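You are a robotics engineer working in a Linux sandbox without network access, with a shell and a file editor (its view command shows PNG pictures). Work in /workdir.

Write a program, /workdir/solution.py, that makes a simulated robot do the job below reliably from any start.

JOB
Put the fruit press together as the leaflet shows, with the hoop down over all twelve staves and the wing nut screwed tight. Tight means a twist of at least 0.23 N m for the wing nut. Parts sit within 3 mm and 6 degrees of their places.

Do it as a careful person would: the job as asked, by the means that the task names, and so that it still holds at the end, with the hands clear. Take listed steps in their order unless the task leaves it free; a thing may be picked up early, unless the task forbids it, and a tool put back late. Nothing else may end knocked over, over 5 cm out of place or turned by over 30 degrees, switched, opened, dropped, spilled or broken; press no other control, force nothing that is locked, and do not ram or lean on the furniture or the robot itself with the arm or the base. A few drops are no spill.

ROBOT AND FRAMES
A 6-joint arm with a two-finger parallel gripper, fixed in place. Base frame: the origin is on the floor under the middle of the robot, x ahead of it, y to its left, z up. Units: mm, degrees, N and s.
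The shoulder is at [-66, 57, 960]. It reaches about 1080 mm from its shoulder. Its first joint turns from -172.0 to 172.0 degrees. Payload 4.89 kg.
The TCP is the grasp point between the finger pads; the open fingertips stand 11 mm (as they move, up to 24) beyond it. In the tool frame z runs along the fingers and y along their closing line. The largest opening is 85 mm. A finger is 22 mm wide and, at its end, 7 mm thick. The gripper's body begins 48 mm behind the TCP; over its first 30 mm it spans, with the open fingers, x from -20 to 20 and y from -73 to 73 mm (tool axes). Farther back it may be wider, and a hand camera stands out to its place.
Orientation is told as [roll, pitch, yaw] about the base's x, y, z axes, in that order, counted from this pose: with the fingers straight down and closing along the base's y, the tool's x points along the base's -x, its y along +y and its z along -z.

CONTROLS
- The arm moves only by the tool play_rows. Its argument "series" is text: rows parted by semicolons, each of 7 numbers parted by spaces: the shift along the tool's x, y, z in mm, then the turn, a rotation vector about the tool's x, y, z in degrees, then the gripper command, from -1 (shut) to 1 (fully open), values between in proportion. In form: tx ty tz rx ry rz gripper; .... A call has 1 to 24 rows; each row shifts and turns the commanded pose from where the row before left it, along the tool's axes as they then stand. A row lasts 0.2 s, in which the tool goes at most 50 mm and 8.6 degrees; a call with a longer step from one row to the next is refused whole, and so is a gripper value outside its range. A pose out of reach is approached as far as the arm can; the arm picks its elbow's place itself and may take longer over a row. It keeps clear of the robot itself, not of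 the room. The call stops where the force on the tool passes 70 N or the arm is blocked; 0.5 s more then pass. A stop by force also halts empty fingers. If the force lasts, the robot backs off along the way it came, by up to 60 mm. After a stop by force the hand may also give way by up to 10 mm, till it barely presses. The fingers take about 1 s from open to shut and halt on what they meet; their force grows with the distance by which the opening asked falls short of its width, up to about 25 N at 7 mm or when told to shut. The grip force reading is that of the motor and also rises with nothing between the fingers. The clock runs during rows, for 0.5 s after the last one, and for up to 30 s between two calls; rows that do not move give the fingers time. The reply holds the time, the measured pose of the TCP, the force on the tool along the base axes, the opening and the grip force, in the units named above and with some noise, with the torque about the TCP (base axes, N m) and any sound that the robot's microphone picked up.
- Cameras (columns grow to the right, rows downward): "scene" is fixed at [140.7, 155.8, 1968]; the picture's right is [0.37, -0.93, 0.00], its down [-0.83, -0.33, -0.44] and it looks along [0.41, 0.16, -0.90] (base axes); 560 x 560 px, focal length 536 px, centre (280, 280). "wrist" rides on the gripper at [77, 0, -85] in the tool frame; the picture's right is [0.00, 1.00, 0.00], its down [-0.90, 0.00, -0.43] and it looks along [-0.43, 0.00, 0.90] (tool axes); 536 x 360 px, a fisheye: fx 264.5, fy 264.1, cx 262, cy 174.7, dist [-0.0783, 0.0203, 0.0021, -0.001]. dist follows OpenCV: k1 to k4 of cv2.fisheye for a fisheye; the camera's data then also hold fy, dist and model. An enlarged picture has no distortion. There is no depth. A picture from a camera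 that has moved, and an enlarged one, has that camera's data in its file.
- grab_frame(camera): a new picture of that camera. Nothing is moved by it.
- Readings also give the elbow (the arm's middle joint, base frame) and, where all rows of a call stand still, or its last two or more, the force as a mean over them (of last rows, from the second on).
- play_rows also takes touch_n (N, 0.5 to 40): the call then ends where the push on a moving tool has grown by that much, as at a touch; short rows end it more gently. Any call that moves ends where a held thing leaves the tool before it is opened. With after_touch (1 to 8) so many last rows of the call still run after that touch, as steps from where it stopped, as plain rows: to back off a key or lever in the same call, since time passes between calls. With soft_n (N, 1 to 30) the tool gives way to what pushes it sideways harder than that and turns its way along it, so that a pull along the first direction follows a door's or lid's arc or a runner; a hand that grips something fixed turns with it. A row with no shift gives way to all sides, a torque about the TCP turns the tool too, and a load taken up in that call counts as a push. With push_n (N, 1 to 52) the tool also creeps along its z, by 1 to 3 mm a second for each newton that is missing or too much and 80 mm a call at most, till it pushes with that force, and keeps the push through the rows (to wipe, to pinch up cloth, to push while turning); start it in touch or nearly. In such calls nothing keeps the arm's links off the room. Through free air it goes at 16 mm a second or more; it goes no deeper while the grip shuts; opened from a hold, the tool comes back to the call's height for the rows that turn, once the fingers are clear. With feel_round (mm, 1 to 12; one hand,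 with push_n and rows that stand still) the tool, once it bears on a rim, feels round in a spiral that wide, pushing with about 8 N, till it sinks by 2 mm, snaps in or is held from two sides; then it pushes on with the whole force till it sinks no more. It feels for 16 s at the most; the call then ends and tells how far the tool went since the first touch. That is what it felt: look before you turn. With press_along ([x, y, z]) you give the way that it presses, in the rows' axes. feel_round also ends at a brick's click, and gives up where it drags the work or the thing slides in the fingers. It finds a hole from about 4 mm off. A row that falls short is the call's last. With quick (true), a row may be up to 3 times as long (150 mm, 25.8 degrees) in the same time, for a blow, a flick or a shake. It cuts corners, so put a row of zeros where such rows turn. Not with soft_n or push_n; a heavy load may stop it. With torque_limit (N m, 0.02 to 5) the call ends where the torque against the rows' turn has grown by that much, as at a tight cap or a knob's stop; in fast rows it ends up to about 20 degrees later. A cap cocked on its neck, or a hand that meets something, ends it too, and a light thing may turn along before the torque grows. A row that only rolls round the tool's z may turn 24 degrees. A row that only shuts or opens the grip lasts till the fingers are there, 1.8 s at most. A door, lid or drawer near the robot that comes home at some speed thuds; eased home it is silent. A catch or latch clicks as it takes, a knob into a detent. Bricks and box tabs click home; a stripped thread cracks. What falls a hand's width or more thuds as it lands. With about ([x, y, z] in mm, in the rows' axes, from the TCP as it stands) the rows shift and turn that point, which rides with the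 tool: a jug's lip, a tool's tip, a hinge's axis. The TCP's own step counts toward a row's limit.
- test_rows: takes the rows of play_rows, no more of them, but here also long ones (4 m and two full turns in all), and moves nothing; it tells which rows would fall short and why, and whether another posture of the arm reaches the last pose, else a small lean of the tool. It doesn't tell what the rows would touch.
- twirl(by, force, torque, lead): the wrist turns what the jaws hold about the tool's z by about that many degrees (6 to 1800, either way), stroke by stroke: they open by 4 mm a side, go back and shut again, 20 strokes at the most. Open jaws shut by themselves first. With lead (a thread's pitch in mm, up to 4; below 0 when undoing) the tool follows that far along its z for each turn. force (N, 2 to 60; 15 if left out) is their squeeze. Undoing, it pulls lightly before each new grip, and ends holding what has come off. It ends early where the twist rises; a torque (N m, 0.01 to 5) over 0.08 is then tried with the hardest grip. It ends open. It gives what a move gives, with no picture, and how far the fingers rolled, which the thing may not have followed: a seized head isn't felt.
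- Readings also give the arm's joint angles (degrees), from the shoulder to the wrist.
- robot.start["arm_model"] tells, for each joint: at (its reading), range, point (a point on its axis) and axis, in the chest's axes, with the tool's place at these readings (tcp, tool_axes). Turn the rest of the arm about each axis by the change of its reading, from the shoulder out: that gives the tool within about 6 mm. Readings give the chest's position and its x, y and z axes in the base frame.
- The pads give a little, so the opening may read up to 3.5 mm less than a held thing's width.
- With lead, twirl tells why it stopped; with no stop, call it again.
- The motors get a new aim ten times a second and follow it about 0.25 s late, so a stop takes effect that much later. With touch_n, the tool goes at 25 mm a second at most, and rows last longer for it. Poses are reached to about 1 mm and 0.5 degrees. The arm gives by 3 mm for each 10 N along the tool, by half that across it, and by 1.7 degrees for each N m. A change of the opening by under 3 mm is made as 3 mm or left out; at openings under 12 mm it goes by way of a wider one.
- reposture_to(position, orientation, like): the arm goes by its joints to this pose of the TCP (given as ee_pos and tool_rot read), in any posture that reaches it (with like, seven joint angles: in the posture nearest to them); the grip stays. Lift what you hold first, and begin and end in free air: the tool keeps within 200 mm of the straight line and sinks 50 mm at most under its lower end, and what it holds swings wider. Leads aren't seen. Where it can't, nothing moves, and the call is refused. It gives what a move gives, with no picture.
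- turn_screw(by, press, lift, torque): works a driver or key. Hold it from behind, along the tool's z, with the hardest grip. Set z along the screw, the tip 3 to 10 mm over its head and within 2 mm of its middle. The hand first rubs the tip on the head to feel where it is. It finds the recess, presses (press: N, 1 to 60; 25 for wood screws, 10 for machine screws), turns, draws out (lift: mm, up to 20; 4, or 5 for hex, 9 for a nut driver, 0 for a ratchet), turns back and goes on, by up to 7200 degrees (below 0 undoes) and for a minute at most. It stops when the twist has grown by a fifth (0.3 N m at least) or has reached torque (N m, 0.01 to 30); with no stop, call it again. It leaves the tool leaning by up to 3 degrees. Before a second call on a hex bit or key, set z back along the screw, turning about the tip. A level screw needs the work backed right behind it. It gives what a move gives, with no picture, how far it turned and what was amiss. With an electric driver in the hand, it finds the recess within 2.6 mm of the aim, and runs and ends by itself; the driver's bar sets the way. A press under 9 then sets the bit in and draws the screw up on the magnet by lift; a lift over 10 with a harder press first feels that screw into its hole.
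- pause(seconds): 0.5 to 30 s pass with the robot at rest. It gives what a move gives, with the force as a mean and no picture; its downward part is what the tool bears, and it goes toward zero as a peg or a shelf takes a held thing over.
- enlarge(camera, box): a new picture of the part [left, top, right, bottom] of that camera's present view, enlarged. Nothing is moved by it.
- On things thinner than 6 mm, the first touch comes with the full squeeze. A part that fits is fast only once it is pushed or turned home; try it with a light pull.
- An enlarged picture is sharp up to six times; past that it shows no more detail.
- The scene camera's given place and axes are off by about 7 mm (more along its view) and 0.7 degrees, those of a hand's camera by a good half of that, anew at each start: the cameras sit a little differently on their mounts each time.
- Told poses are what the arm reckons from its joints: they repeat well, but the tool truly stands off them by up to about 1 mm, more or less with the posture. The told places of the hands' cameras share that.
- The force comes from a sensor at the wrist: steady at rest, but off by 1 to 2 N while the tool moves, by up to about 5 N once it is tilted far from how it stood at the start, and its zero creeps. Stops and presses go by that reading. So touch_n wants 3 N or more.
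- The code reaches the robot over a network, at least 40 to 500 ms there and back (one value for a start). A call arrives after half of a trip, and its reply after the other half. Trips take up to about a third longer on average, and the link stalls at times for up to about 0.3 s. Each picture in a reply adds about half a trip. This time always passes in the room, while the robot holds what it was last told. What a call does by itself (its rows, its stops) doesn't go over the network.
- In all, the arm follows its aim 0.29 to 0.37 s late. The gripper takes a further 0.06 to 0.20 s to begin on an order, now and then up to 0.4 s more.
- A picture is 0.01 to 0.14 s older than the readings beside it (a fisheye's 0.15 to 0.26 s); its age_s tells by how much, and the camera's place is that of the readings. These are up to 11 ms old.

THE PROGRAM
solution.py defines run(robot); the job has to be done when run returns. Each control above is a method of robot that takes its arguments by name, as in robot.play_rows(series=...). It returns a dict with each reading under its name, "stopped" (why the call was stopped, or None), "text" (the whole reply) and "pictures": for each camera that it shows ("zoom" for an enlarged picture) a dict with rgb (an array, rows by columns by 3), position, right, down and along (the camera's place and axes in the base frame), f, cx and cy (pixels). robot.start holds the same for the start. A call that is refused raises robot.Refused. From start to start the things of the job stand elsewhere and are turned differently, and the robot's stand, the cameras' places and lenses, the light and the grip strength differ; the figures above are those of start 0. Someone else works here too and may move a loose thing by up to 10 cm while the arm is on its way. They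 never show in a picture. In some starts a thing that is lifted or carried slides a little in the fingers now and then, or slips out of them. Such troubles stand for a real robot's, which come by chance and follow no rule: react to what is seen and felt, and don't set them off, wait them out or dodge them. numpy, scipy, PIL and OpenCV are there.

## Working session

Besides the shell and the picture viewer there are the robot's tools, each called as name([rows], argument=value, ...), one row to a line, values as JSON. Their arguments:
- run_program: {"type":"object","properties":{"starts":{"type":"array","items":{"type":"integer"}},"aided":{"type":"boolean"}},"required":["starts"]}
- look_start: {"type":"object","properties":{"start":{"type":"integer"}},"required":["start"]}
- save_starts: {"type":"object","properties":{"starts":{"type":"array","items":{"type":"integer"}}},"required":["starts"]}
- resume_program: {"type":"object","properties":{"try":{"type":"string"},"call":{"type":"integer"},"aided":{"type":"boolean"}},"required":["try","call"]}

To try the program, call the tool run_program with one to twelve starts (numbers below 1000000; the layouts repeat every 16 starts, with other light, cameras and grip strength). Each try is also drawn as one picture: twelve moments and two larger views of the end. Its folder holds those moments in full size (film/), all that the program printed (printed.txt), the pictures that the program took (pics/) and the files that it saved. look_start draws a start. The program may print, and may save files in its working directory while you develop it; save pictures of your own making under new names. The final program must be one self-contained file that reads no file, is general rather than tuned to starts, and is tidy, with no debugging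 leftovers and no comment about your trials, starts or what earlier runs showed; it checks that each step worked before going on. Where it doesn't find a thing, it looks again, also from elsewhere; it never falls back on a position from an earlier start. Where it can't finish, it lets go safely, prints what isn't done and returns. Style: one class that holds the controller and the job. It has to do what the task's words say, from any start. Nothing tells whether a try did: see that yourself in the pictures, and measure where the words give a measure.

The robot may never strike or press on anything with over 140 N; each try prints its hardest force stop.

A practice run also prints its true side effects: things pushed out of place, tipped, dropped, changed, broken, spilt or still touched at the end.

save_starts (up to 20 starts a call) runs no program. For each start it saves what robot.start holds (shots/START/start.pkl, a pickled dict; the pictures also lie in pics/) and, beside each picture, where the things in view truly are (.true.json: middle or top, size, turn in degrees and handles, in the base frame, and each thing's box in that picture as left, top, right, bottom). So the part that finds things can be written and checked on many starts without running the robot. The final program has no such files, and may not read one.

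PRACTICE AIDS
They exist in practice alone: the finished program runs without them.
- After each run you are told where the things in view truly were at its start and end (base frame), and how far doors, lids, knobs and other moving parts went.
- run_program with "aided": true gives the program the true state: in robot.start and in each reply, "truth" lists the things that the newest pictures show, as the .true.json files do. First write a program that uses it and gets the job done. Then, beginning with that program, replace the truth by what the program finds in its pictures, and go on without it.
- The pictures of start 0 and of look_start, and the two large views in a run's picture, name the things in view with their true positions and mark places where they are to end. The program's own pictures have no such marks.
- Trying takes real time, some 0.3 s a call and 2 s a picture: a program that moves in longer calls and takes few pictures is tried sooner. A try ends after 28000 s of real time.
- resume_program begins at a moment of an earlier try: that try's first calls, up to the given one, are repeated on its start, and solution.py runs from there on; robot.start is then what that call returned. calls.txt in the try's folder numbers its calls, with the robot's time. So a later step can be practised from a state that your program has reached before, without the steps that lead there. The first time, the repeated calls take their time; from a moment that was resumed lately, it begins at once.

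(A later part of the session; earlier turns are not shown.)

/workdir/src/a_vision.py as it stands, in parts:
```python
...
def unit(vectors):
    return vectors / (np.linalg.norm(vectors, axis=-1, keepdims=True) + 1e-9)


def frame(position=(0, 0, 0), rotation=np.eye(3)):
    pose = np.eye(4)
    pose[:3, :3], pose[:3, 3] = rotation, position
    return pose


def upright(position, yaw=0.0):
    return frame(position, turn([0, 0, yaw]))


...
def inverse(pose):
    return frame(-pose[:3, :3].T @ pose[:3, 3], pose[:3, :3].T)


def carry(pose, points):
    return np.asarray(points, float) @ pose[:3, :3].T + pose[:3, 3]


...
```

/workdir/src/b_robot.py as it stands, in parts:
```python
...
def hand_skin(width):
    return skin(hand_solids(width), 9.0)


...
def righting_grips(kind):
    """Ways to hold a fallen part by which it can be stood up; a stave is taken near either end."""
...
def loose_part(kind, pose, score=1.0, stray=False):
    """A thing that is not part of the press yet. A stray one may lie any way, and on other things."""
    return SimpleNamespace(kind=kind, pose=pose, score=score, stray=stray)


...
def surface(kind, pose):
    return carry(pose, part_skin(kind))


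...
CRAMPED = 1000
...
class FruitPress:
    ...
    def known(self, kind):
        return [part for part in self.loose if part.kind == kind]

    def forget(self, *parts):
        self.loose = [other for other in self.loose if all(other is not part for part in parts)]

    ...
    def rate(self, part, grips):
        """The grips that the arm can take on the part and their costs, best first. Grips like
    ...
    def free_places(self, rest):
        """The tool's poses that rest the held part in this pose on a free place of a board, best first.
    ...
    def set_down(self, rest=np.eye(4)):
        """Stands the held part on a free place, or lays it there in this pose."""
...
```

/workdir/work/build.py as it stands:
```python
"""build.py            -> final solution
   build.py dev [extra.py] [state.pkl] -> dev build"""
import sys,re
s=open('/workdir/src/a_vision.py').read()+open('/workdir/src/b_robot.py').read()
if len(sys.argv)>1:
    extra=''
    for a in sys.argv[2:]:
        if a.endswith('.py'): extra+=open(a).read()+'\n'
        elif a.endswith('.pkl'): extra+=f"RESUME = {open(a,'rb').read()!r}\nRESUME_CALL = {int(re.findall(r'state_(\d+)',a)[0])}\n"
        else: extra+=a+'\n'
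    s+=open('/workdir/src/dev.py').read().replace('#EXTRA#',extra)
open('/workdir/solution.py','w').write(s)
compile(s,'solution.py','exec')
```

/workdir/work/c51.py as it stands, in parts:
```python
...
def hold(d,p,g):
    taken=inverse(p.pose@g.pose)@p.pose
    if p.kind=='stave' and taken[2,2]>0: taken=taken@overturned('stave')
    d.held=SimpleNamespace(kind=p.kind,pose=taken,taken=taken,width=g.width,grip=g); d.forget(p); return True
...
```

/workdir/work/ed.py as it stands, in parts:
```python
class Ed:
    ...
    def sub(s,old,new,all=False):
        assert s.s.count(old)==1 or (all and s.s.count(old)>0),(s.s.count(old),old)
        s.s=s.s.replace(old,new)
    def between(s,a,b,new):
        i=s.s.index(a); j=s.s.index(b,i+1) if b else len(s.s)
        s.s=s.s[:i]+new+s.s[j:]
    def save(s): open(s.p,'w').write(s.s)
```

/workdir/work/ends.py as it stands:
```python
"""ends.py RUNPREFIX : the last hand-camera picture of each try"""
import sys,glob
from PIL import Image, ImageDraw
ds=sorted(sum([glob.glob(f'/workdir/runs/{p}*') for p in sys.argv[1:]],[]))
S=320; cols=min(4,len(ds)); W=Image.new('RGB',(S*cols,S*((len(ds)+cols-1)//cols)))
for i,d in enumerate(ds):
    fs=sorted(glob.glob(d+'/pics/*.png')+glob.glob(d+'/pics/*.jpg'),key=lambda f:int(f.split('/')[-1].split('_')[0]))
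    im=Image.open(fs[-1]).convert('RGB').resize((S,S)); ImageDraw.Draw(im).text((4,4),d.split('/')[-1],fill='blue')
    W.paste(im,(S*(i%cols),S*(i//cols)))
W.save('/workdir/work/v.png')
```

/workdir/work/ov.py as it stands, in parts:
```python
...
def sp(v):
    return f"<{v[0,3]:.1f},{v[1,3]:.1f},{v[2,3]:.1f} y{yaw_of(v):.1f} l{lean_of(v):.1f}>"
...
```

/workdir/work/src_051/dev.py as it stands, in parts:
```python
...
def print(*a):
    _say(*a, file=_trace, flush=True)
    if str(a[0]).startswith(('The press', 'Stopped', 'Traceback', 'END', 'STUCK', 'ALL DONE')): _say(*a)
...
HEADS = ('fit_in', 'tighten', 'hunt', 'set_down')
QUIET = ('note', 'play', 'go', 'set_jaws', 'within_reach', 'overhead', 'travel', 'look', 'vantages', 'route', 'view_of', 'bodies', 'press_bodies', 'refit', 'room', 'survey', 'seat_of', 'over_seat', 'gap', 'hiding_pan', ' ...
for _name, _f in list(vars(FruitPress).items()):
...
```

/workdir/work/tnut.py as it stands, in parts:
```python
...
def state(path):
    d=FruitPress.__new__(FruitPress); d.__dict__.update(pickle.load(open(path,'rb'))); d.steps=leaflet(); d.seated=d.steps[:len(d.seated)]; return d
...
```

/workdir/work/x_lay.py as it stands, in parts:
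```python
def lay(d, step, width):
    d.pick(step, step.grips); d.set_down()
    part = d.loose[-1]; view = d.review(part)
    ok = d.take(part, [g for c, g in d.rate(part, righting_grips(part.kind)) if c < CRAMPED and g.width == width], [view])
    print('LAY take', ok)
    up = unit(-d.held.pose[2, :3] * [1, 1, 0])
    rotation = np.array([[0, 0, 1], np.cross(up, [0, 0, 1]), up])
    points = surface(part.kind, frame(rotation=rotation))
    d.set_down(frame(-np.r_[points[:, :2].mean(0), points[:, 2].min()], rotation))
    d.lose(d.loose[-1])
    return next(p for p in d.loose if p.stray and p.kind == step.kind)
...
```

```bash
cd /workdir; grep -v "track_pan\|admit" runs/053_start533/trace.txt | grep -v "^  *File\|^    [a-z~]" | cut -c1-200 | head -48; cd work; cat > d53.py <<'EOF'
from tnut import *
from c51 import hold
from collections import Counter
d=state('../runs/046_start533/state_0089.pkl'); print([(p.kind,sp(p.pose)) for p in d.loose if p.kind!='stave'])
for kind,w in (('nut',68),('stave',10),('stave',26)):
    p=d.known(kind)[0]; d.forget(p); p=loose_part(kind,upright([352,425,909],120))
    g=[g for c,g in d.rate(p,righting_grips(kind)) if g.width==w][0]; hold(d,p,g); held=d.held
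    up = unit(-d.held.pose[2, :3] * [1, 1, 0]); rotation = np.array([[0, 0, 1], np.cross(up, [0, 0, 1]), up])
    points = surface(kind, frame(rotation=rotation)); rest=frame(-np.r_[points[:, :2].mean(0), points[:, 2].min()], rotation)
    print(kind,w,sp(g.pose),'lying tool',sp(rest@inverse(held.pose)),'low',carry(rest@inverse(held.pose),hand_skin(g.opening))[:,2].min())
    t=time.time(); G=d.free_places(rest); print(len(G),time.time()-t,[sp(x) for x in G[:2]])
EOF
python d53.py
```

```text
    #93 trued [-0.3 -1.4 -0.3] [ 0.4 -0.1  0.3] -> [ 0.2 -0.2 -0.2]
  #95 review(nut<517.4,688.9,898.9 y54.4 l0.0>s0.64) = view0
  #95 rate nut<517.4,688.9,898.9 y54.4 l0.0>s0.64 n22 cost 43 w28 o44 <517.4,688.9,926.8 y26.4 l0.0> room 3.9 0.2s
  #98 trued [0.9 1.4 0.1] [-0.1  0.2  0. ] -> [-0.5 -0.3  0.4]
  remeasure nut <517.4,688.9,898.9 y54.4 l0.0> -> <517.4,689.3,898.4 y54.5 l0.0> = True near 0.74 view1
  #104 grasp(nut<517.4,689.3,898.4 y54.5 l0.0>s0.64,ns) = True w27.6
#104 pick(wing nut,[ns,ns,ns,ns,ns,ns,..]) = None
#104 t227 real28 > set_down()
  #108 trued [-3.1 -1.3  1.9] [-0.  -0.  -0.2] -> [ 0.5 -0.2 -0.7]
  #111 t243 play{'touch_n': 4} n14 ok=False <331.8,3.7,935.8 y1.7 l0.2> err[ 0.8  0.2 13.7][-0.  -0.  -0.2] F[-0.3 -1.   0.7] M[0.15 -0.06 -0.01] w27.6
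#113 set_down() = None
#118 review(nut<331.7,4.5,909.0 y28.6 l0.0>s1.00) = view2
#118 rate nut<331.7,4.5,909.0 y28.6 l0.0>s1.00 n4 cost 7 w68 o84 <338.3,-3.9,943.2 y-51.4 l35.0> room 32.1 0.2s
remeasure nut <331.7,4.5,909.0 y28.6 l0.0> -> <331.8,4.6,909.1 y28.6 l0.0> = True near 0.81 view3
#126 grasp(nut<331.8,4.6,909.1 y28.6 l0.0>s1.00,ns) = True w68.4
LAY take True
#126 t269 real76 > set_down(<-16.2,0.3,14.0 y-180.0 l90.0>)
  #127 travel = None
Traceback (most recent call last):
<run_path>.Stuck: the nut cannot be set down

#127 t269 real77 > set_down()
  #132 t280 play{'touch_n': 4} n14 ok=False <318.4,-115.6,943.2 y10.4 l34.8> err[ 0.3 -0.7 14.6][-0.3  0.1  0.1] F[-0.6 -0.1 -2.8] M[0.00 0.11 -0.02] w68.4
#134 set_down() = None
    #138 trued [-0.3  0.9  0.9] [ 0.2 -0.   0. ] -> [ 0.1 -0.1 -0.2]
  #141 review(stave<312.0,495.0,909.0 y90.6 l0.0>s1.00) = view4
  #141 rate stave<312.0,495.0,909.0 y90.6 l0.0>s1.00 n2 cost 19 w10 o28 <312.0,489.7,1015.8 y90.6 l25.0> room 13.3 0.0s
  remeasure stave <312.0,495.0,909.0 y90.6 l0.0> -> <311.9,494.9,909.1 y90.4 l0.0> = True near 0.53 view5
  #149 grasp(stave<311.9,494.9,909.1 y90.4 l0.0>s1.00,ns) = True w9.9
#149 pick(stave 1,[ns,ns]) = None
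#149 t312 real124 > set_down()
  #154 t323 play{'touch_n': 4} n14 ok=False <348.2,423.2,1016.1 y29.9 l24.7> err[ 0.3  0.7 14.7][-0.2 -0.1  0.1] F[-0.2 -2.2  2.7] M[0.17 0.12 0.15] w9.9
#156 set_down() = None
#161 review(stave<352.5,425.3,908.9 y30.3 l0.0>s1.00) = view6
#161 rate stave<352.5,425.3,908.9 y30.3 l0.0>s1.00 n102 cost 1 w10 o24 <352.5,425.3,983.4 y30.3 l0.0> room 28.3 1.6s
remeasure stave <352.5,425.3,908.9 y30.3 l0.0> -> <352.6,425.5,909.0 y29.9 l0.0> = True near 0.69 view7
#169 grasp(stave<352.6,425.5,909.0 y29.9 l0.0>s1.00,ns) = True w9.9
LAY take True
#169 t353 real172 > set_down(<-52.5,0.0,13.4 y-0.0 l90.0>)
  #170 travel = None
Traceback (most recent call last):
<run_path>.Stuck: the stave cannot be set down

#170 t353 real173 > set_down()
  #175 t363 play{'touch_n': 4} n14 ok=False <352.6,424.7,984.8 y29.8 l0.3> err[ 0.2 -0.4 15.9][-0.   0.  -0.1] F[-0.3 -0.7  0.6] M[0.13 -0.07 -0.01] w9.9
#177 set_down() = None
[('washer', '<268.7,445.6,909.1 y-0.0 l0.0>'), ('block', '<457.7,413.5,909.3 y-0.0 l0.0>'), ('nut', '<517.8,689.6,898.9 y54.0 l0.0>'), ('hoop', '<475.7,-72.0,908.5 y-0.0 l0.0>'), ('block', '<428.1,65.5,909.1 y-0.0 l0.0>'), ('block', '<516.3,66.5,909.1 y-0.0 l0.0>')]
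nut 68 <0.0,11.8,33.8 y-90.0 l135.0> lying tool <17.5,-0.3,25.5 y-0.0 l135.0> low 9.68363954968536
30 7.791523694992065 ['<324.7,-87.0,934.5 y-0.0 l135.0>', '<316.4,-101.7,934.5 y60.0 l135.0>']
stave 10 <0.0,0.0,74.5 y-0.0 l180.0> lying tool <22.0,0.0,0.0 y-0.0 l90.0> low 0.0Traceback (most recent call last):
  File "/workdir/work/d53.py", line 11, in <module>
    t=time.time(); G=d.free_places(rest); print(len(G),time.time()-t,[sp(x) for x in G[:2]])
                     ~~~~~~~~~~~~~^^^^^^
  File "<string>", line 1630, in free_places
  File "<string>", line 1454, in awkwardness
  File "<string>", line 789, in steps_between
  File "<string>", line 112, in turn_vector
  File "scipy/spatial/transform/_rotation.pyx", line 1143, in scipy.spatial.transform._rotation.Rotation.from_matrix
ValueError: Non-positive determinant (left-handed or null coordinate frame) in rotation matrix 0: [[0. 0. 0.]
 [0. 0. 0.]
 [0. 0. 1.]].
```

```bash
cd /workdir/work; cat > e54b.py <<'EOF'
from ed import Ed
e=Ed()
e.sub("return costs[0] + 400 / len(costs) if costs else np.inf","return costs[0] + 400 / len(costs) if costs else CRAMPED")
e.sub("A lying part is laid only so that it can be stood up from there.","A lying part is best laid so that it can be stood up from there.")
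e.sub('''        for first in range(0, len(spots), 8):
            options = []
''','''        options = []
        for first in range(0, len(spots), 8):
''')
e.between('''                    options += [(cost + 2 * rank, goal)]''','''    def set_down(self''','''                    options.append((cost + 2 * rank, goal))
            if any(cost < CRAMPED for cost, _ in options):
                break
        return [goal for _, goal in sorted(options, key=lambda option: option[0])]

''')
e.save()
EOF
python e54b.py; sed -i 's/if c < CRAMPED and g.width == width\]/if c < CRAMPED and g.width == width and lean_of(g.pose) < (136 if width == 68 else 121)]/' x_lay.py; cd ..; sed -n '/def righting_cost/,/def pick/p' src/b_robot.py; N=$(grep -o "^#[0-9]* t[0-9]* real[0-9]* > fit_in(stave 1)" runs/049_start534/trace.txt | cut -d' ' -f1 | tr -d '#'); echo $N; python work/build.py dev work/x_lay.py runs/049_start534/state_$(printf %04d $N).pkl
```

```text
    def righting_cost(self, part):
        """Small if there are many roomy grips by which the lying part can be stood up."""
        costs = [cost for cost, _ in self.rate(part, righting_grips(part.kind)) if cost < CRAMPED]
        return costs[0] + 400 / len(costs) if costs else CRAMPED

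    def free_places(self, rest):
        """The tool's poses that rest the held part in this pose on a free place of a board, best first.
        A lying part is best laid so that it can be stood up from there."""
        held, bodies = self.held, self.bodies()
        rack, board = (board.pose for board in self.boards)
        spots = [carry(board, [x, y, 0]) for x in range(-100, 101, 25) for y in range(-90, 91, 30)]
        spots += [carry(rack, [x, -128, 0]) for x in range(-100, 101, 50)]
        gaps = [min(gap_around(loose_part(held.kind, frame(spot)), bodies), 50) for spot in spots]
        ranks = np.argsort([abs(polar(self.arm, spot)[0] - 500) / 8 - gap for spot, gap in zip(spots, gaps)])
        options = []
        for first in range(0, len(spots), 8):
            for (rank, i), yaw in product(enumerate(ranks[first:first + 8]), range(0, 360, 30)):
                part = loose_part(held.kind, upright(spots[i], yaw) @ rest, stray=True)
                goal = part.pose @ inverse(held.pose)
                cost = self.awkwardness(shifted(goal, [0, 0, 45]), goal, held.grip.opening, bodies, spots[i][2] - 3)
                if cost < CRAMPED and gap_around(part, bodies) > 2:
                    cost += 30 * len(self.failed_on(part)) + (self.righting_cost(part) if fallen(part) else 0)
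                    options.append((cost + 2 * rank, goal))
            if any(cost < CRAMPED for cost, _ in options):
                break
        return [goal for _, goal in sorted(options, key=lambda option: option[0])]

    def set_down(self, rest=np.eye(4)):
        """Stands the held part on a free place, or lays it there in this pose."""
        held, goals = self.held, self.free_places(rest)
        chosen = self.travel([shifted(goal, [0, 0, 45]), goal] for goal in goals)
        if chosen is None:
            raise Stuck(f"the {held.kind} cannot be set down")
        if self.go(shifted(goals[chosen], [0, 0, 6]), touch_n=5):
            self.play([shifted(goals[chosen], [0, 0, z]) for z in np.arange(5, -16, -1.5)], touch_n=4)
        pose, lies = self.tool @ held.pose, lean_of(rest) > 1
        self.release()
        self.loose.append(loose_part(held.kind, pose if lies else upright(pose[:3, 3], yaw_of(pose)), stray=lies))

    def pick(self, step, grips):
104
```

resume_program(try="049_start534", call=104)

```text
start 534: the program ran to its end; ended at 871 s after 277 calls; force stops 0; side effects: none; picture: runs/054_start534/film.png
truly, at the start (base frame, mm): fruit press pan middle [572.0, 354.0, 1008.0], turned -176.0 degrees; beech stave middle [465.0, 712.0, 962.0], turned -90.0 degrees; beech stave middle [465.0, 655.0, 962.0], turned -90.0 degrees; beech stave middle [465.0, 598.0, 962.0], turned -90.0 degrees; beech stave middle [525.0, 712.0, 962.0], turned -90.0 degrees; beech stave middle [525.0, 655.0, 962.0], turned -90.0 degrees; beech stave middle [525.0, 598.0, 962.0], turned -90.0 degrees; beech stave middle [585.0, 712.0, 962.0], turned -90.0 degrees; beech stave middle [585.0, 655.0, 962.0], turned -90.0 degrees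; beech stave middle [585.0, 598.0, 962.0], turned -90.0 degrees; beech stave middle [645.0, 712.0, 962.0], turned -90.0 degrees; beech stave middle [645.0, 655.0, 962.0], turned -90.0 degrees; beech stave middle [645.0, 598.0, 962.0], turned -90.0 degrees; strainer disc middle [434.0, 128.0, 919.0], turned -88.0 degrees; pressing ram middle [421.0, -26.0, 955.0], turned 11.0 degrees; basket hoop middle [623.0, 29.0, 924.0], turned -90.0 degrees
truly, at the end (base frame, mm): fruit press pan middle [572.0, 354.0, 1008.0], turned -176.0 degrees; beech stave middle [465.0, 712.0, 962.0], turned -90.0 degrees; beech stave middle [465.0, 655.0, 962.0], turned -90.0 degrees; beech stave middle [521.0, 309.0, 995.0], turned -57.0 degrees; beech stave middle [525.0, 712.0, 962.0], turned -90.0 degrees; beech stave middle [525.0, 655.0, 962.0], turned -90.0 degrees; beech stave middle [525.0, 598.0, 962.0], turned -90.0 degrees; beech stave middle [585.0, 712.0, 962.0], turned -90.0 degrees; beech stave middle [585.0, 655.0, 962.0], turned -90.0 degrees; beech stave middle [585.0, 598.0, 962.0], turned -90.0 degrees; beech stave middle [645.0, 712.0, 962.0], turned -90.0 degrees; beech stave middle [645.0, 655.0, 962.0], turned -90.0 degrees; beech stave middle [645.0, 598.0, 962.0], turned -90.0 degrees; strainer disc middle [573.0, 343.0, 951.0], turned -42.0 degrees; pressing ram middle [572.0, 343.0, 990.0], turned 29.0 degrees; basket hoop middle [623.0, 29.0, 924.0], turned -90.0 degrees
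ALL DONE wing nut
Traceback (most recent call last):
  File "solution.py", line 2025, in MAIN
    part = lay(d, step, width)
  File "solution.py", line 2013, in lay
    up = unit(-d.held.pose[2, :3] * [1, 1, 0])
               ^^^^^^^^^^^
AttributeError: 'NoneType' object has no attribute 'pose'

ALL DONE stave 2
END real 924.0543365478516 sim 870.0 calls 381 pics 34 min j1 -41.0
```

```bash
cd /workdir; grep -v "track_pan\|trued" runs/054_start534/trace.txt | grep -v "^  *File\|^    [a-z~]" | sed 's/ F\[.*//' | cut -c1-175 | head -120
```

```text
  #109 review(nut<635.7,528.1,909.1 y0.3 l0.0>s0.54) = view0
  #109 rate nut<635.7,528.1,909.1 y0.3 l0.0>s0.54 n27 cost 42 w28 o44 <635.7,528.1,937.0 y28.3 l0.0> room 3.9 0.3s
  remeasure nut <635.7,528.1,909.1 y0.3 l0.0> -> <635.5,527.9,909.1 y-0.3 l0.0> = True near 0.70 view1
  #117 grasp(nut<635.5,527.9,909.1 y-0.3 l0.0>s0.54,ns) = True w27.5
#117 pick(wing nut,[ns,ns,ns,ns,ns,ns,..]) = None
#117 t215 real27 > set_down()
  #123 t228 play{'touch_n': 4} n14 ok=False <482.5,105.1,937.6 y-1.8 l0.4> err[ 0.5 -0.1 14.8][ 0.3 -0.2  0.2]
#125 set_down() = None
#130 review(nut<483.1,105.8,909.2 y-20.7 l0.0>s1.00) = view2
#130 rate nut<483.1,105.8,909.2 y-20.7 l0.0>s1.00 n50 cost 6 w68 o84 <488.6,115.0,943.3 y59.3 l35.0> room 23.9 0.3s
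remeasure nut <483.1,105.8,909.2 y-20.7 l0.0> -> <482.9,105.6,909.3 y-20.2 l0.0> = True near 0.74 view3
#139 grasp(nut<482.9,105.6,909.3 y-20.2 l0.0>s1.00,ns) = True w68.4
LAY take True
#139 t258 real83 > set_down(<-16.2,0.3,14.0 y-0.0 l90.0>)
    #139 rate nut<482.0,88.9,923.1 y90.0 l90.0>s1.00 n12 cost 9 w68 o84 <481.1,122.7,934.8 y90.0 l45.2> room 19.2 0.2s
  #139 righting_cost(nut<482.0,88.9,923.1 y90.0 l90.0>s1.00) = 45.60
    #139 rate nut<490.2,91.0,923.1 y120.0 l90.0>s1.00 n12 cost 7 w68 o84 <474.1,119.0,935.3 y-60.0 l32.0> room 31.3 0.2s
  #139 righting_cost(nut<490.2,91.0,923.1 y120.0 l90.0>s1.00) = 40.81
    #139 rate nut<496.2,96.8,923.1 y150.0 l90.0>s1.00 n11 cost 6 w68 o84 <468.3,113.0,935.3 y-30.0 l32.0> room 35.9 0.2s
  #139 righting_cost(nut<496.2,96.8,923.1 y150.0 l90.0>s1.00) = 42.01
    #139 rate nut<490.6,119.1,923.1 y-120.0 l90.0>s1.00 n12 cost 6 w68 o84 <474.4,91.2,935.3 y60.0 l32.0> room 24.9 0.2s
  #139 righting_cost(nut<490.6,119.1,923.1 y-120.0 l90.0>s1.00) = 39.61
    #139 rate nut<482.5,121.4,923.1 y-90.0 l90.0>s1.00 n12 cost 11 w68 o84 <481.4,89.1,935.3 y90.0 l32.4> room 17.1 0.2s
  #139 righting_cost(nut<482.5,121.4,923.1 y-90.0 l90.0>s1.00) = 47.31
    #139 rate nut<456.9,148.9,923.1 y90.0 l90.0>s1.00 n12 cost 29 w68 o84 <455.9,182.6,934.8 y90.0 l45.2> room 11.3 0.2s
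  #139 righting_cost(nut<456.9,148.9,923.1 y90.0 l90.0>s1.00) = 65.30
    #139 rate nut<465.0,150.9,923.1 y120.0 l90.0>s1.00 n12 cost 8 w68 o84 <448.9,178.9,935.3 y-60.0 l32.0> room 24.4 0.2s
  #139 righting_cost(nut<465.0,150.9,923.1 y120.0 l90.0>s1.00) = 41.17
    #139 rate nut<471.0,156.8,923.1 y150.0 l90.0>s1.00 n12 cost 6 w68 o84 <443.1,173.0,935.3 y-30.0 l32.0> room 35.9 0.2s
  #139 righting_cost(nut<471.0,156.8,923.1 y150.0 l90.0>s1.00) = 39.35
    #139 rate nut<465.5,179.0,923.1 y-120.0 l90.0>s1.00 n7 cost 6 w68 o84 <449.2,151.1,935.3 y60.0 l32.0> room 35.9 0.1s
  #139 righting_cost(nut<465.5,179.0,923.1 y-120.0 l90.0>s1.00) = 63.05
    #139 rate nut<457.4,181.3,923.1 y-90.0 l90.0>s1.00 n12 cost 8 w68 o84 <457.3,149.0,935.3 y90.0 l32.0> room 35.9 0.2s
  #139 righting_cost(nut<457.4,181.3,923.1 y-90.0 l90.0>s1.00) = 41.07
    #139 rate nut<449.2,179.3,923.1 y-60.0 l90.0>s1.00 n12 cost 9 w68 o84 <465.2,149.5,934.8 y-60.0 l45.2> room 22.2 0.2s
  #139 righting_cost(nut<449.2,179.3,923.1 y-60.0 l90.0>s1.00) = 45.34
    #139 rate nut<456.9,118.9,923.1 y90.0 l90.0>s1.00 n12 cost 9 w68 o84 <457.0,152.6,934.9 y90.0 l45.0> room 20.4 0.2s
  #139 righting_cost(nut<456.9,118.9,923.1 y90.0 l90.0>s1.00) = 42.35
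    #139 rate nut<465.1,120.9,923.1 y120.0 l90.0>s1.00 n12 cost 8 w68 o84 <449.0,148.9,935.3 y-60.0 l32.0> room 35.9 0.2s
  #139 righting_cost(nut<465.1,120.9,923.1 y120.0 l90.0>s1.00) = 41.01
    #139 rate nut<471.1,126.8,923.1 y150.0 l90.0>s1.00 n11 cost 6 w68 o84 <443.2,143.0,935.3 y-30.0 l32.0> room 35.9 0.2s
  #139 righting_cost(nut<471.1,126.8,923.1 y150.0 l90.0>s1.00) = 42.22
    #139 rate nut<465.5,149.0,923.1 y-120.0 l90.0>s1.00 n8 cost 6 w68 o84 <449.3,121.1,935.3 y60.0 l32.0> room 35.9 0.2s
  #139 righting_cost(nut<465.5,149.0,923.1 y-120.0 l90.0>s1.00) = 56.07
    #139 rate nut<457.5,151.3,923.1 y-90.0 l90.0>s1.00 n12 cost 8 w68 o84 <457.4,119.0,935.3 y90.0 l32.0> room 35.9 0.2s
  #139 righting_cost(nut<457.5,151.3,923.1 y-90.0 l90.0>s1.00) = 41.23
    #139 rate nut<449.3,149.3,923.1 y-60.0 l90.0>s1.00 n12 cost 9 w68 o84 <466.1,120.0,934.9 y-60.0 l45.0> room 18.0 0.2s
  #139 righting_cost(nut<449.3,149.3,923.1 y-60.0 l90.0>s1.00) = 42.14
    #139 rate nut<457.0,88.9,923.1 y90.0 l90.0>s1.00 n12 cost 9 w68 o84 <457.1,122.6,934.9 y90.0 l45.0> room 27.0 0.2s
  #139 righting_cost(nut<457.0,88.9,923.1 y90.0 l90.0>s1.00) = 42.51
    #139 rate nut<465.2,90.9,923.1 y120.0 l90.0>s1.00 n12 cost 8 w68 o84 <449.1,118.9,935.3 y-60.0 l32.0> room 35.9 0.2s
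  #139 righting_cost(nut<465.2,90.9,923.1 y120.0 l90.0>s1.00) = 40.85
    #139 rate nut<471.2,96.8,923.1 y150.0 l90.0>s1.00 n7 cost 6 w68 o84 <443.3,113.0,935.3 y-30.0 l32.0> room 35.9 0.2s
  #139 righting_cost(nut<471.2,96.8,923.1 y150.0 l90.0>s1.00) = 62.83
    #139 rate nut<465.6,119.0,923.1 y-120.0 l90.0>s1.00 n11 cost 6 w68 o84 <449.4,91.1,935.3 y60.0 l32.0> room 35.9 0.2s
  #139 righting_cost(nut<465.6,119.0,923.1 y-120.0 l90.0>s1.00) = 42.61
    #139 rate nut<457.5,121.3,923.1 y-90.0 l90.0>s1.00 n12 cost 8 w68 o84 <457.5,89.0,935.3 y90.0 l32.0> room 27.6 0.2s
  #139 righting_cost(nut<457.5,121.3,923.1 y-90.0 l90.0>s1.00) = 41.40
    #139 rate nut<449.4,119.3,923.1 y-60.0 l90.0>s1.00 n12 cost 9 w68 o84 <466.2,90.0,934.9 y-60.0 l45.0> room 21.5 0.2s
  #139 righting_cost(nut<449.4,119.3,923.1 y-60.0 l90.0>s1.00) = 41.96
    #139 rate nut<449.0,61.2,923.1 y60.0 l90.0>s1.00 n12 cost 8 w68 o84 <465.9,90.4,934.9 y60.0 l45.0> room 20.1 0.2s
  #139 righting_cost(nut<449.0,61.2,923.1 y60.0 l90.0>s1.00) = 40.91
    #139 rate nut<457.1,58.9,923.1 y90.0 l90.0>s1.00 n12 cost 9 w68 o84 <457.2,91.2,935.3 y-90.0 l32.0> room 35.9 0.2s
  #139 righting_cost(nut<457.1,58.9,923.1 y90.0 l90.0>s1.00) = 42.48
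    #139 rate nut<465.2,60.9,923.1 y120.0 l90.0>s1.00 n12 cost 7 w68 o84 <449.1,88.9,935.3 y-60.0 l32.0> room 35.9 0.2s
  #139 righting_cost(nut<465.2,60.9,923.1 y120.0 l90.0>s1.00) = 40.67
    #139 rate nut<465.7,89.0,923.1 y-120.0 l90.0>s1.00 n12 cost 6 w68 o84 <449.5,61.1,935.3 y60.0 l32.0> room 35.9 0.2s
  #139 righting_cost(nut<465.7,89.0,923.1 y-120.0 l90.0>s1.00) = 39.76
    #139 rate nut<457.6,91.3,923.1 y-90.0 l90.0>s1.00 n12 cost 8 w68 o84 <457.5,59.0,935.3 y90.0 l32.0> room 21.3 0.2s
  #139 righting_cost(nut<457.6,91.3,923.1 y-90.0 l90.0>s1.00) = 41.58
    #139 rate nut<449.4,89.3,923.1 y-60.0 l90.0>s1.00 n12 cost 8 w68 o84 <465.4,59.5,934.8 y-60.0 l45.2> room 22.4 0.2s
  #139 righting_cost(nut<449.4,89.3,923.1 y-60.0 l90.0>s1.00) = 41.81
    #139 rate nut<443.2,37.2,923.1 y30.0 l90.0>s1.00 n11 cost 12 w68 o84 <472.0,54.9,934.8 y30.0 l45.2> room 16.1 0.2s
  #139 righting_cost(nut<443.2,37.2,923.1 y30.0 l90.0>s1.00) = 48.20
    #139 rate nut<449.1,31.2,923.1 y60.0 l90.0>s1.00 n12 cost 11 w68 o84 <464.4,59.6,935.3 y-120.0 l32.3> room 19.7 0.2s
  #139 righting_cost(nut<449.1,31.2,923.1 y60.0 l90.0>s1.00) = 44.12
    #139 rate nut<457.2,28.9,923.1 y90.0 l90.0>s1.00 n12 cost 9 w68 o84 <457.2,61.2,935.3 y-90.0 l32.0> room 33.0 0.2s
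  #139 righting_cost(nut<457.2,28.9,923.1 y90.0 l90.0>s1.00) = 42.30
    #139 rate nut<465.3,30.9,923.1 y120.0 l90.0>s1.00 n12 cost 7 w68 o84 <449.2,58.9,935.3 y-60.0 l32.0> room 35.9 0.2s
  #139 righting_cost(nut<465.3,30.9,923.1 y120.0 l90.0>s1.00) = 40.50
    #139 rate nut<465.8,59.0,923.1 y-120.0 l90.0>s1.00 n12 cost 7 w68 o84 <449.5,31.1,935.3 y60.0 l32.0> room 35.9 0.2s
  #139 righting_cost(nut<465.8,59.0,923.1 y-120.0 l90.0>s1.00) = 39.94
    #139 rate nut<457.7,61.3,923.1 y-90.0 l90.0>s1.00 n12 cost 8 w68 o84 <457.6,29.0,935.3 y90.0 l32.0> room 23.6 0.2s
  #139 righting_cost(nut<457.7,61.3,923.1 y-90.0 l90.0>s1.00) = 41.76
    #139 rate nut<449.5,59.3,923.1 y-60.0 l90.0>s1.00 n11 cost 10 w68 o84 <464.7,30.8,935.3 y120.0 l32.4> room 20.5 0.2s
  #139 righting_cost(nut<449.5,59.3,923.1 y-60.0 l90.0>s1.00) = 46.62
    #139 rate nut<449.2,-28.8,923.1 y60.0 l90.0>s1.00 n12 cost 8 w68 o84 <465.3,0.9,934.8 y60.0 l45.2> room 20.9 0.2s
  #139 righting_cost(nut<449.2,-28.8,923.1 y60.0 l90.0>s1.00) = 41.45
    #139 rate nut<457.3,-31.1,923.1 y90.0 l90.0>s1.00 n12 cost 9 w68 o84 <457.4,1.2,935.3 y-90.0 l32.0> room 20.8 0.2s
  #139 righting_cost(nut<457.3,-31.1,923.1 y90.0 l90.0>s1.00) = 41.94
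    #139 rate nut<465.5,-29.1,923.1 y120.0 l90.0>s1.00 n12 cost 7 w68 o84 <449.4,-1.1,935.3 y-60.0 l32.0> room 35.9 0.2s
  #139 righting_cost(nut<465.5,-29.1,923.1 y120.0 l90.0>s1.00) = 40.13
    #139 rate nut<465.9,-1.0,923.1 y-120.0 l90.0>s1.00 n12 cost 7 w68 o84 <449.7,-28.9,935.3 y60.0 l32.0> room 35.9 0.1s
  #139 righting_cost(nut<465.9,-1.0,923.1 y-120.0 l90.0>s1.00) = 40.31
    #139 rate nut<457.8,1.3,923.1 y-90.0 l90.0>s1.00 n12 cost 9 w68 o84 <457.8,-31.0,935.3 y90.0 l32.0> room 35.9 0.1s
  #139 righting_cost(nut<457.8,1.3,923.1 y-90.0 l90.0>s1.00) = 42.12
    #139 rate nut<449.2,1.2,923.1 y60.0 l90.0>s1.00 n12 cost 11 w68 o84 <464.4,29.6,935.3 y-120.0 l32.3> room 19.6 0.2s
  #139 righting_cost(nut<449.2,1.2,923.1 y60.0 l90.0>s1.00) = 43.94
    #139 rate nut<457.2,-1.1,923.1 y90.0 l90.0>s1.00 n12 cost 9 w68 o84 <457.3,31.2,935.3 y-90.0 l32.0> room 24.0 0.2s
  #139 righting_cost(nut<457.2,-1.1,923.1 y90.0 l90.0>s1.00) = 42.12
    #139 rate nut<465.4,0.9,923.1 y120.0 l90.0>s1.00 n12 cost 7 w68 o84 <449.3,28.9,935.3 y-60.0 l32.0> room 35.9 0.2s
  #139 righting_cost(nut<465.4,0.9,923.1 y120.0 l90.0>s1.00) = 40.31
    #139 rate nut<465.8,29.0,923.1 y-120.0 l90.0>s1.00 n12 cost 7 w68 o84 <449.6,1.1,935.3 y60.0 l32.0> room 35.9 0.2s
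  #139 righting_cost(nut<465.8,29.0,923.1 y-120.0 l90.0>s1.00) = 40.13
    #139 rate nut<457.8,31.3,923.1 y-90.0 l90.0>s1.00 n12 cost 9 w68 o84 <457.7,-1.0,935.3 y90.0 l32.0> room 32.3 0.2s
  #139 righting_cost(nut<457.8,31.3,923.1 y-90.0 l90.0>s1.00) = 41.94
    #139 rate nut<449.6,29.3,923.1 y-60.0 l90.0>s1.00 n11 cost 10 w68 o84 <464.8,0.8,935.3 y120.0 l32.4> room 19.9 0.2s
  #139 righting_cost(nut<449.6,29.3,923.1 y-60.0 l90.0>s1.00) = 46.80
  #146 t284 play{'touch_n': 4} n14 ok=False <474.0,90.1,935.3 y60.3 l45.0> err[ 0.2 -0.1 15.4][0.1 0.  0.1]
#148 set_down(<-16.2,0.3,14.0 y-0.0 l90.0>) = None
  forget nut<490.7,119.0,924.0 y-119.9 l90.0>s1.00
#148 t288 real133 > hunt([482.7 105.2 924. ])
#166 hunt([482.7 105.2 924. ]) = None
MOVE ASIDE nut<488.3,120.5,922.2 y59.0 l89.8>s0.42
  #166 rate nut<488.3,120.5,922.2 y59.0 l89.8>s0.42 n6 cost 3 w22.5 o38 <482.4,111.1,941.0 y-30.3 l0.9> room 42.1 0.1s
  remeasure nut <488.3,120.5,922.2 y59.0 l89.8> -> <488.3,120.4,922.4 y57.2 l89.2> = True near 0.55 view8
  #175 grasp(nut<488.3,120.4,922.4 y57.2 l89.2>s0.42,ns) = True w22.0
  #175 t369 real252 > set_down(<-16.2,-0.2,13.9 y177.1 l89.2>)
      #175 rate nut<463.8,105.1,923.1 y177.1 l89.2>s1.00 n4 cost 21 w68 o84 <497.4,104.1,935.3 y0.1 l44.4> room 12.8 0.1s
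    #175 righting_cost(nut<463.8,105.1,923.1 y177.1 l89.2>s1.00) = 120.52
```

```bash
cd /workdir; sed -i "s/'pushes', 'can_follow')/'pushes', 'can_follow', 'righting_cost')/" src/dev.py; python - <<'EOF'
L=open('/workdir/runs/054_start534/trace.txt').read().split('\n')
out=[l for i,l in enumerate(L) if 'righting_cost' not in l and not (i+1<len(L) and 'righting_cost' in L[i+1]) and not any(w in l for w in ('track_pan','trued','  File'))]
i=[k for k,l in enumerate(out) if 'MOVE ASIDE' in l][0]
for l in out[i+3:]: print(l.split(' F[')[0][:165])
EOF
```

```text
  #175 grasp(nut<488.3,120.4,922.4 y57.2 l89.2>s0.42,ns) = True w22.0
  #175 t369 real252 > set_down(<-16.2,-0.2,13.9 y177.1 l89.2>)
    #180 t388 play{'touch_n': 4} n14 ok=False <454.9,171.0,941.1 y-0.5 l0.9> err[ 0.6  0.4 13.8][ 0.   0.2 -0.2]
  #182 set_down(<-16.2,-0.2,13.9 y177.1 l89.2>) = None
#182 move_aside(nut<488.3,120.4,922.4 y57.2 l89.2>s0.42) = True
  forget nut<488.3,120.4,922.4 y57.2 l89.2>s0.42
NOW RIGHT nut<455.4,181.9,922.4 y86.9 l89.2>s1.00
    #182 rate nut<455.4,181.9,922.4 y86.9 l89.2>s1.00 n8 cost 8 w68 o84 <454.3,149.8,935.0 y89.9 l31.6> room 36.8 0.1s
    remeasure nut <455.4,181.9,922.4 y86.9 l89.2> -> <454.9,182.6,923.1 y88.1 l89.6> = True near 0.62 view9
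    #191 grasp(nut<454.9,182.6,923.1 y88.1 l89.6>s1.00,ns) = True w68.4
    #191 t416 real334 > set_down()
      #197 t432 play{'touch_n': 4} n14 ok=False <459.3,153.2,941.5 y-70.2 l58.1> err[ 0.  -0.4 14.7][-0.  -0.2 -0.2]
    #199 set_down() = None
  #199 stand_up(nut<454.9,182.6,923.1 y88.1 l89.6>s1.00) = None
  #204 review(nut<455.0,165.2,909.2 y-148.6 l0.0>s1.00) = view10
  #204 rate nut<455.0,165.2,909.2 y-148.6 l0.0>s1.00 n24 cost 1 w28 o44 <455.0,165.2,937.1 y3.4 l0.0> room 61.8 0.2s
  remeasure nut <455.0,165.2,909.2 y-148.6 l0.0> -> <455.0,165.2,909.1 y-148.7 l0.0> = True near 0.65 view11
  #212 grasp(nut<455.0,165.2,909.1 y-148.7 l0.0>s1.00,ns) = True w27.5
#212 pick(wing nut,[ns,ns,ns,ns,ns,ns,..]) = None
#212 t459 real384 > set_down()
  #217 t469 play{'touch_n': 4} n14 ok=False <454.4,164.9,936.9 y2.4 l0.4> err[-0.  -0.4 14.5][-0.2  0.   0.3]
#219 set_down() = None
ALL DONE wing nut
  #225 review(stave<465.5,598.2,909.2 y89.9 l0.0>s1.00) = view12
  #225 rate stave<465.5,598.2,909.2 y89.9 l0.0>s1.00 n2 cost 18 w10 o28 <465.5,592.9,1016.0 y89.9 l25.0> room 13.7 0.0s
  remeasure stave <465.5,598.2,909.2 y89.9 l0.0> -> <465.5,598.2,909.2 y90.0 l0.0> = True near 0.62 view13
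  #233 grasp(stave<465.5,598.2,909.2 y90.0 l0.0>s1.00,ns) = True w9.9
#233 pick(stave 1,[ns,ns]) = None
#233 t499 real415 > set_down()
  #240 t515 play{'touch_n': 4} n14 ok=False <500.3,105.1,1016.7 y-0.0 l25.3> err[ 0.6 -0.2 14.5][-0.1 -0.1 -0.2]
#242 set_down() = None
#247 review(stave<504.8,105.7,909.2 y0.6 l0.0>s1.00) = view14
#247 rate stave<504.8,105.7,909.2 y0.6 l0.0>s1.00 n98 cost 1 w10 o24 <504.8,105.7,983.7 y0.6 l0.0> room 50.3 1.0s
#248 travel = None
  forget stave<504.8,105.7,909.2 y0.6 l0.0>s1.00
#248 t525 real440 > hunt([504.8 105.7 961.7])
    admit stave<504.8,105.8,909.0 y1.2 l0.0>s0.67 | of ['stave', 'up', 0.55] [0.67, 0.18, 0.12, 0.1, 0.09]
    admit  | of ['washer', 'up', 0.55] [0.2, 0.17, 0.14, 0.04]
    admit  | of ['washer', 'stray', 0.42] [0.27, 0.18, 0.18, 0.18, 0.18]
    admit  | of ['washer', 'up', 0.32] [0.2, 0.17, 0.14, 0.04]
#264 hunt([504.8 105.7 961.7]) = None
LAY take False
Traceback (most recent call last):
AttributeError: 'NoneType' object has no attribute 'pose'

  #268 review(stave<504.5,105.8,909.2 y0.6 l0.0>s0.67) = view19
  #268 rate stave<504.5,105.8,909.2 y0.6 l0.0>s0.67 n1 cost 53 w10 o28 <499.2,105.8,1016.1 y0.6 l25.0> room 71.8 0.0s
  remeasure stave <504.5,105.8,909.2 y0.6 l0.0> -> <504.1,105.6,909.3 y1.4 l0.0> = True near 0.63 view20
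  #276 grasp(stave<504.1,105.6,909.3 y1.4 l0.0>s0.67,ns) = True w9.9
#276 pick(stave 2,[ns,ns]) = None
#276 t583 real503 > set_down()
  #281 t593 play{'touch_n': 4} n14 ok=False <474.5,75.1,1016.9 y0.2 l25.1> err[ 0.1 -1.1 14.5][0.1 0.  0.2]
#283 set_down() = None
#288 review(stave<480.0,75.8,909.2 y0.9 l0.0>s1.00) = view21
#288 rate stave<480.0,75.8,909.2 y0.9 l0.0>s1.00 n96 cost 0 w10 o24 <480.0,75.8,983.7 y0.9 l0.0> room 64.1 0.9s
remeasure stave <480.0,75.8,909.2 y0.9 l0.0> -> <479.9,75.8,909.1 y1.0 l0.0> = True near 0.60 view22
#296 grasp(stave<479.9,75.8,909.1 y1.0 l0.0>s1.00,ns) = True w26.1
LAY take True
#296 t623 real552 > set_down(<-52.5,0.0,4.6 y-180.0 l90.0>)
  #302 t664 play{'touch_n': 4} n14 ok=False <488.3,97.5,939.2 y29.9 l30.0> err[ 0.2  0.8 17. ][-0.1 -0.1  0. ]
#304 set_down(<-52.5,0.0,4.6 y-180.0 l90.0>) = None
  forget stave<550.3,133.1,916.2 y10.5 l89.9>s1.00
#304 t667 real630 > hunt([504.8 106.9 916.3])
    admit  | of ['stave', 'up', 0.55] [0.13, 0.12, 0.11, 0.11, 0.1]
    admit stave<458.8,81.1,913.0 y36.5 l89.8>s0.63 | of ['stave', 'stray', 0.42] [0.63, 0.32, 0.31, 0.28, 0.27]
    admit  | of ['stave', 'up', 0.32] [0.13, 0.12, 0.11, 0.11, 0.1]
    admit  | of ['washer', 'up', 0.55] [0.15]
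    admit  | of ['washer', 'stray', 0.42] [0.62, 0.23, 0.19, 0.14, 0.14]
    admit  | of ['washer', 'up', 0.32] [0.15]
#321 hunt([504.8 106.9 916.3]) = None
MOVE ASIDE stave<458.8,81.1,913.0 y36.5 l89.8>s0.63
  #321 rate stave<458.8,81.1,913.0 y36.5 l89.8>s0.63 n24 cost 60 w26 o40 <508.7,110.2,935.2 y29.7 l14.9> room 15.4 0.3s
  remeasure stave <458.8,81.1,913.0 y36.5 l89.8> -> <458.2,80.9,913.9 y44.9 l89.7> = True near 0.70 view27
  #329 grasp(stave<458.2,80.9,913.9 y44.9 l89.7>s0.63,ns) = True w26.1
  #329 t728 real708 > set_down(<-52.5,0.0,4.6 y-0.0 l90.0>)
    #334 t767 play{'touch_n': 4} n14 ok=False <482.7,80.1,936.9 y59.9 l15.1> err[-0.  -0.2 15.6][-0.1  0.  -0.1]
  #336 set_down(<-52.5,0.0,4.6 y-0.0 l90.0>) = None
#336 move_aside(stave<458.2,80.9,913.9 y44.9 l89.7>s0.63) = True
  forget stave<458.2,80.9,913.9 y44.9 l89.7>s0.63
NOW RIGHT stave<453.9,30.2,914.8 y80.7 l90.0>s1.00
#336 t771 real791 > fit_in(stave 2)
      #336 rate stave<453.9,30.2,914.8 y80.7 l90.0>s1.00 n40 cost 5 w26 o40 <472.9,63.2,936.9 y59.9 l15.0> room 32.0 0.5s
      remeasure stave <453.9,30.2,914.8 y80.7 l90.0> -> <453.5,29.9,915.2 y17.6 l89.9> = True near 0.85 view28
      #344 grasp(stave<453.5,29.9,915.2 y17.6 l89.9>s1.00,ns) = True w26.1
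      #344 t791 real814 > set_down()
        #350 t805 play{'touch_n': 4} n14 ok=False <501.3,45.8,976.9 y-0.0 l74.8> err[-0.5 -0.  16. ][-0.2  0.1  0.1]
      #352 set_down() = None
    #352 stand_up(stave<453.5,29.9,915.2 y17.6 l89.9>s1.00) = None
    #358 review(stave<476.9,46.9,909.2 y92.2 l0.0>s1.00) = view29
    #358 rate stave<476.9,46.9,909.2 y92.2 l0.0>s1.00 n2 cost 8 w10 o28 <477.1,41.5,1016.1 y92.2 l25.0> room 74.4 0.0s
    remeasure stave <476.9,46.9,909.2 y92.2 l0.0> -> <476.4,46.6,909.2 y89.2 l0.0> = True near 0.48 view30
    #366 grasp(stave<476.4,46.6,909.2 y89.2 l0.0>s1.00,ns) = True w9.9
  #366 pick(stave 2,[ns,ns]) = None
    #370 bring(stave 2) = -150.00
    #371 measure_held() = None s[0.66,0.56,0.32,0.27,0.21] moved<-0.7,-0.3,-0.6 y0.1 l0.4>[0.2 0.4 0.1] w9.9
      #374 t858 play{'touch_n': 5} n16 ok=False <520.0,312.3,1048.2 y-57.3 l25.3> err[ 0.9 -1.1 14.2][ 0.  -0.2 -0.4]
    #374 lower(stave 2,-150.00,[0. 0.]) = True gap-0.8
  #374 place(stave 2) = True
  #381 locate(stave 2) = stave<521.6,308.6,941.6 y-56.5 l0.3>s0.57 s0.57 rel<0.2,-0.0,0.0 y0.0 l0.3>
#381 fit_in(stave 2) = <521.6,308.6,941.6 y-56.5 l0.3>
ALL DONE stave 2
END real 924.0543365478516 sim 870.0 calls 381 pics 34 min j1 -41.0
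```

```bash
cd /workdir; python work/build.py; awk 'length>120' solution.py | wc -l; python - <<'EOF'
import ast,re
s=open('/workdir/solution.py').read(); t=ast.parse(s)
names=[n.name for n in ast.walk(t) if isinstance(n,ast.FunctionDef)]+[a.asname or a.name for n in ast.walk(t) if isinstance(n,(ast.Import,ast.ImportFrom)) for a in n.names]
print('unused',[n for n in names if len(re.findall(r'\b'+n+r'\b',s))<2], len(s.split('\n')))
EOF
diff work/final_051.py solution.py | grep -c '^[<>]'; cp -r src work/src_055; cp solution.py work/final_055.py; cd work; python ends.py 051_
```

```text
0
unused ['__init__'] 1891
84
```

View /workdir/work/v.png

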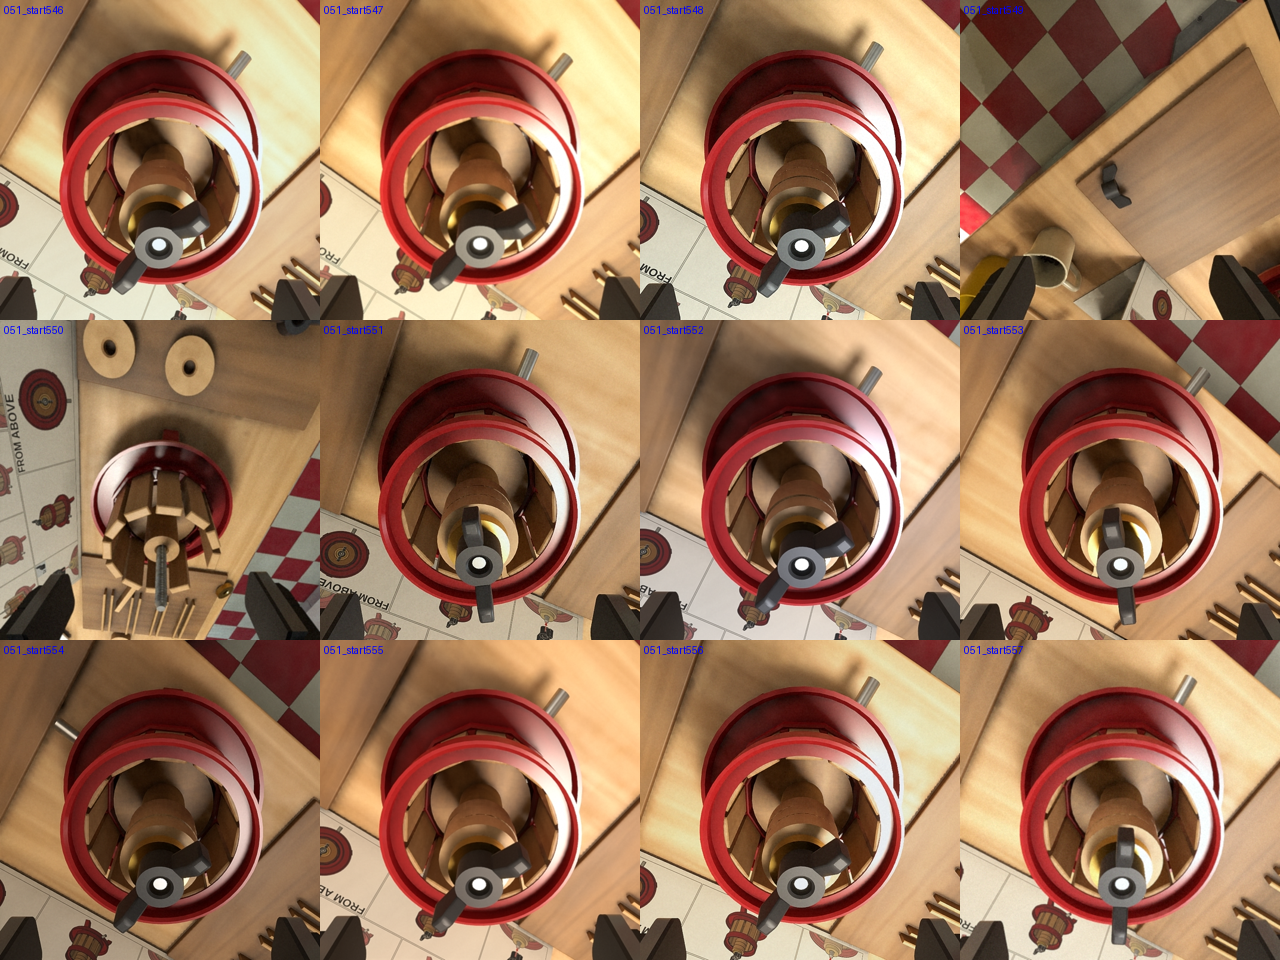

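```bash
cd /workdir; cmp solution.py work/final_055.py && echo same; wc -l solution.py; python -c "import ast;ast.parse(open('solution.py').read());print('ok')"; grep -n "open(\|pickle\|truth\|np.load\|imwrite" solution.py | head; ls runs | tail -5
```

```text
same
1890 solution.py
ok
051_start555
051_start556
051_start557
053_start533
054_start534
```

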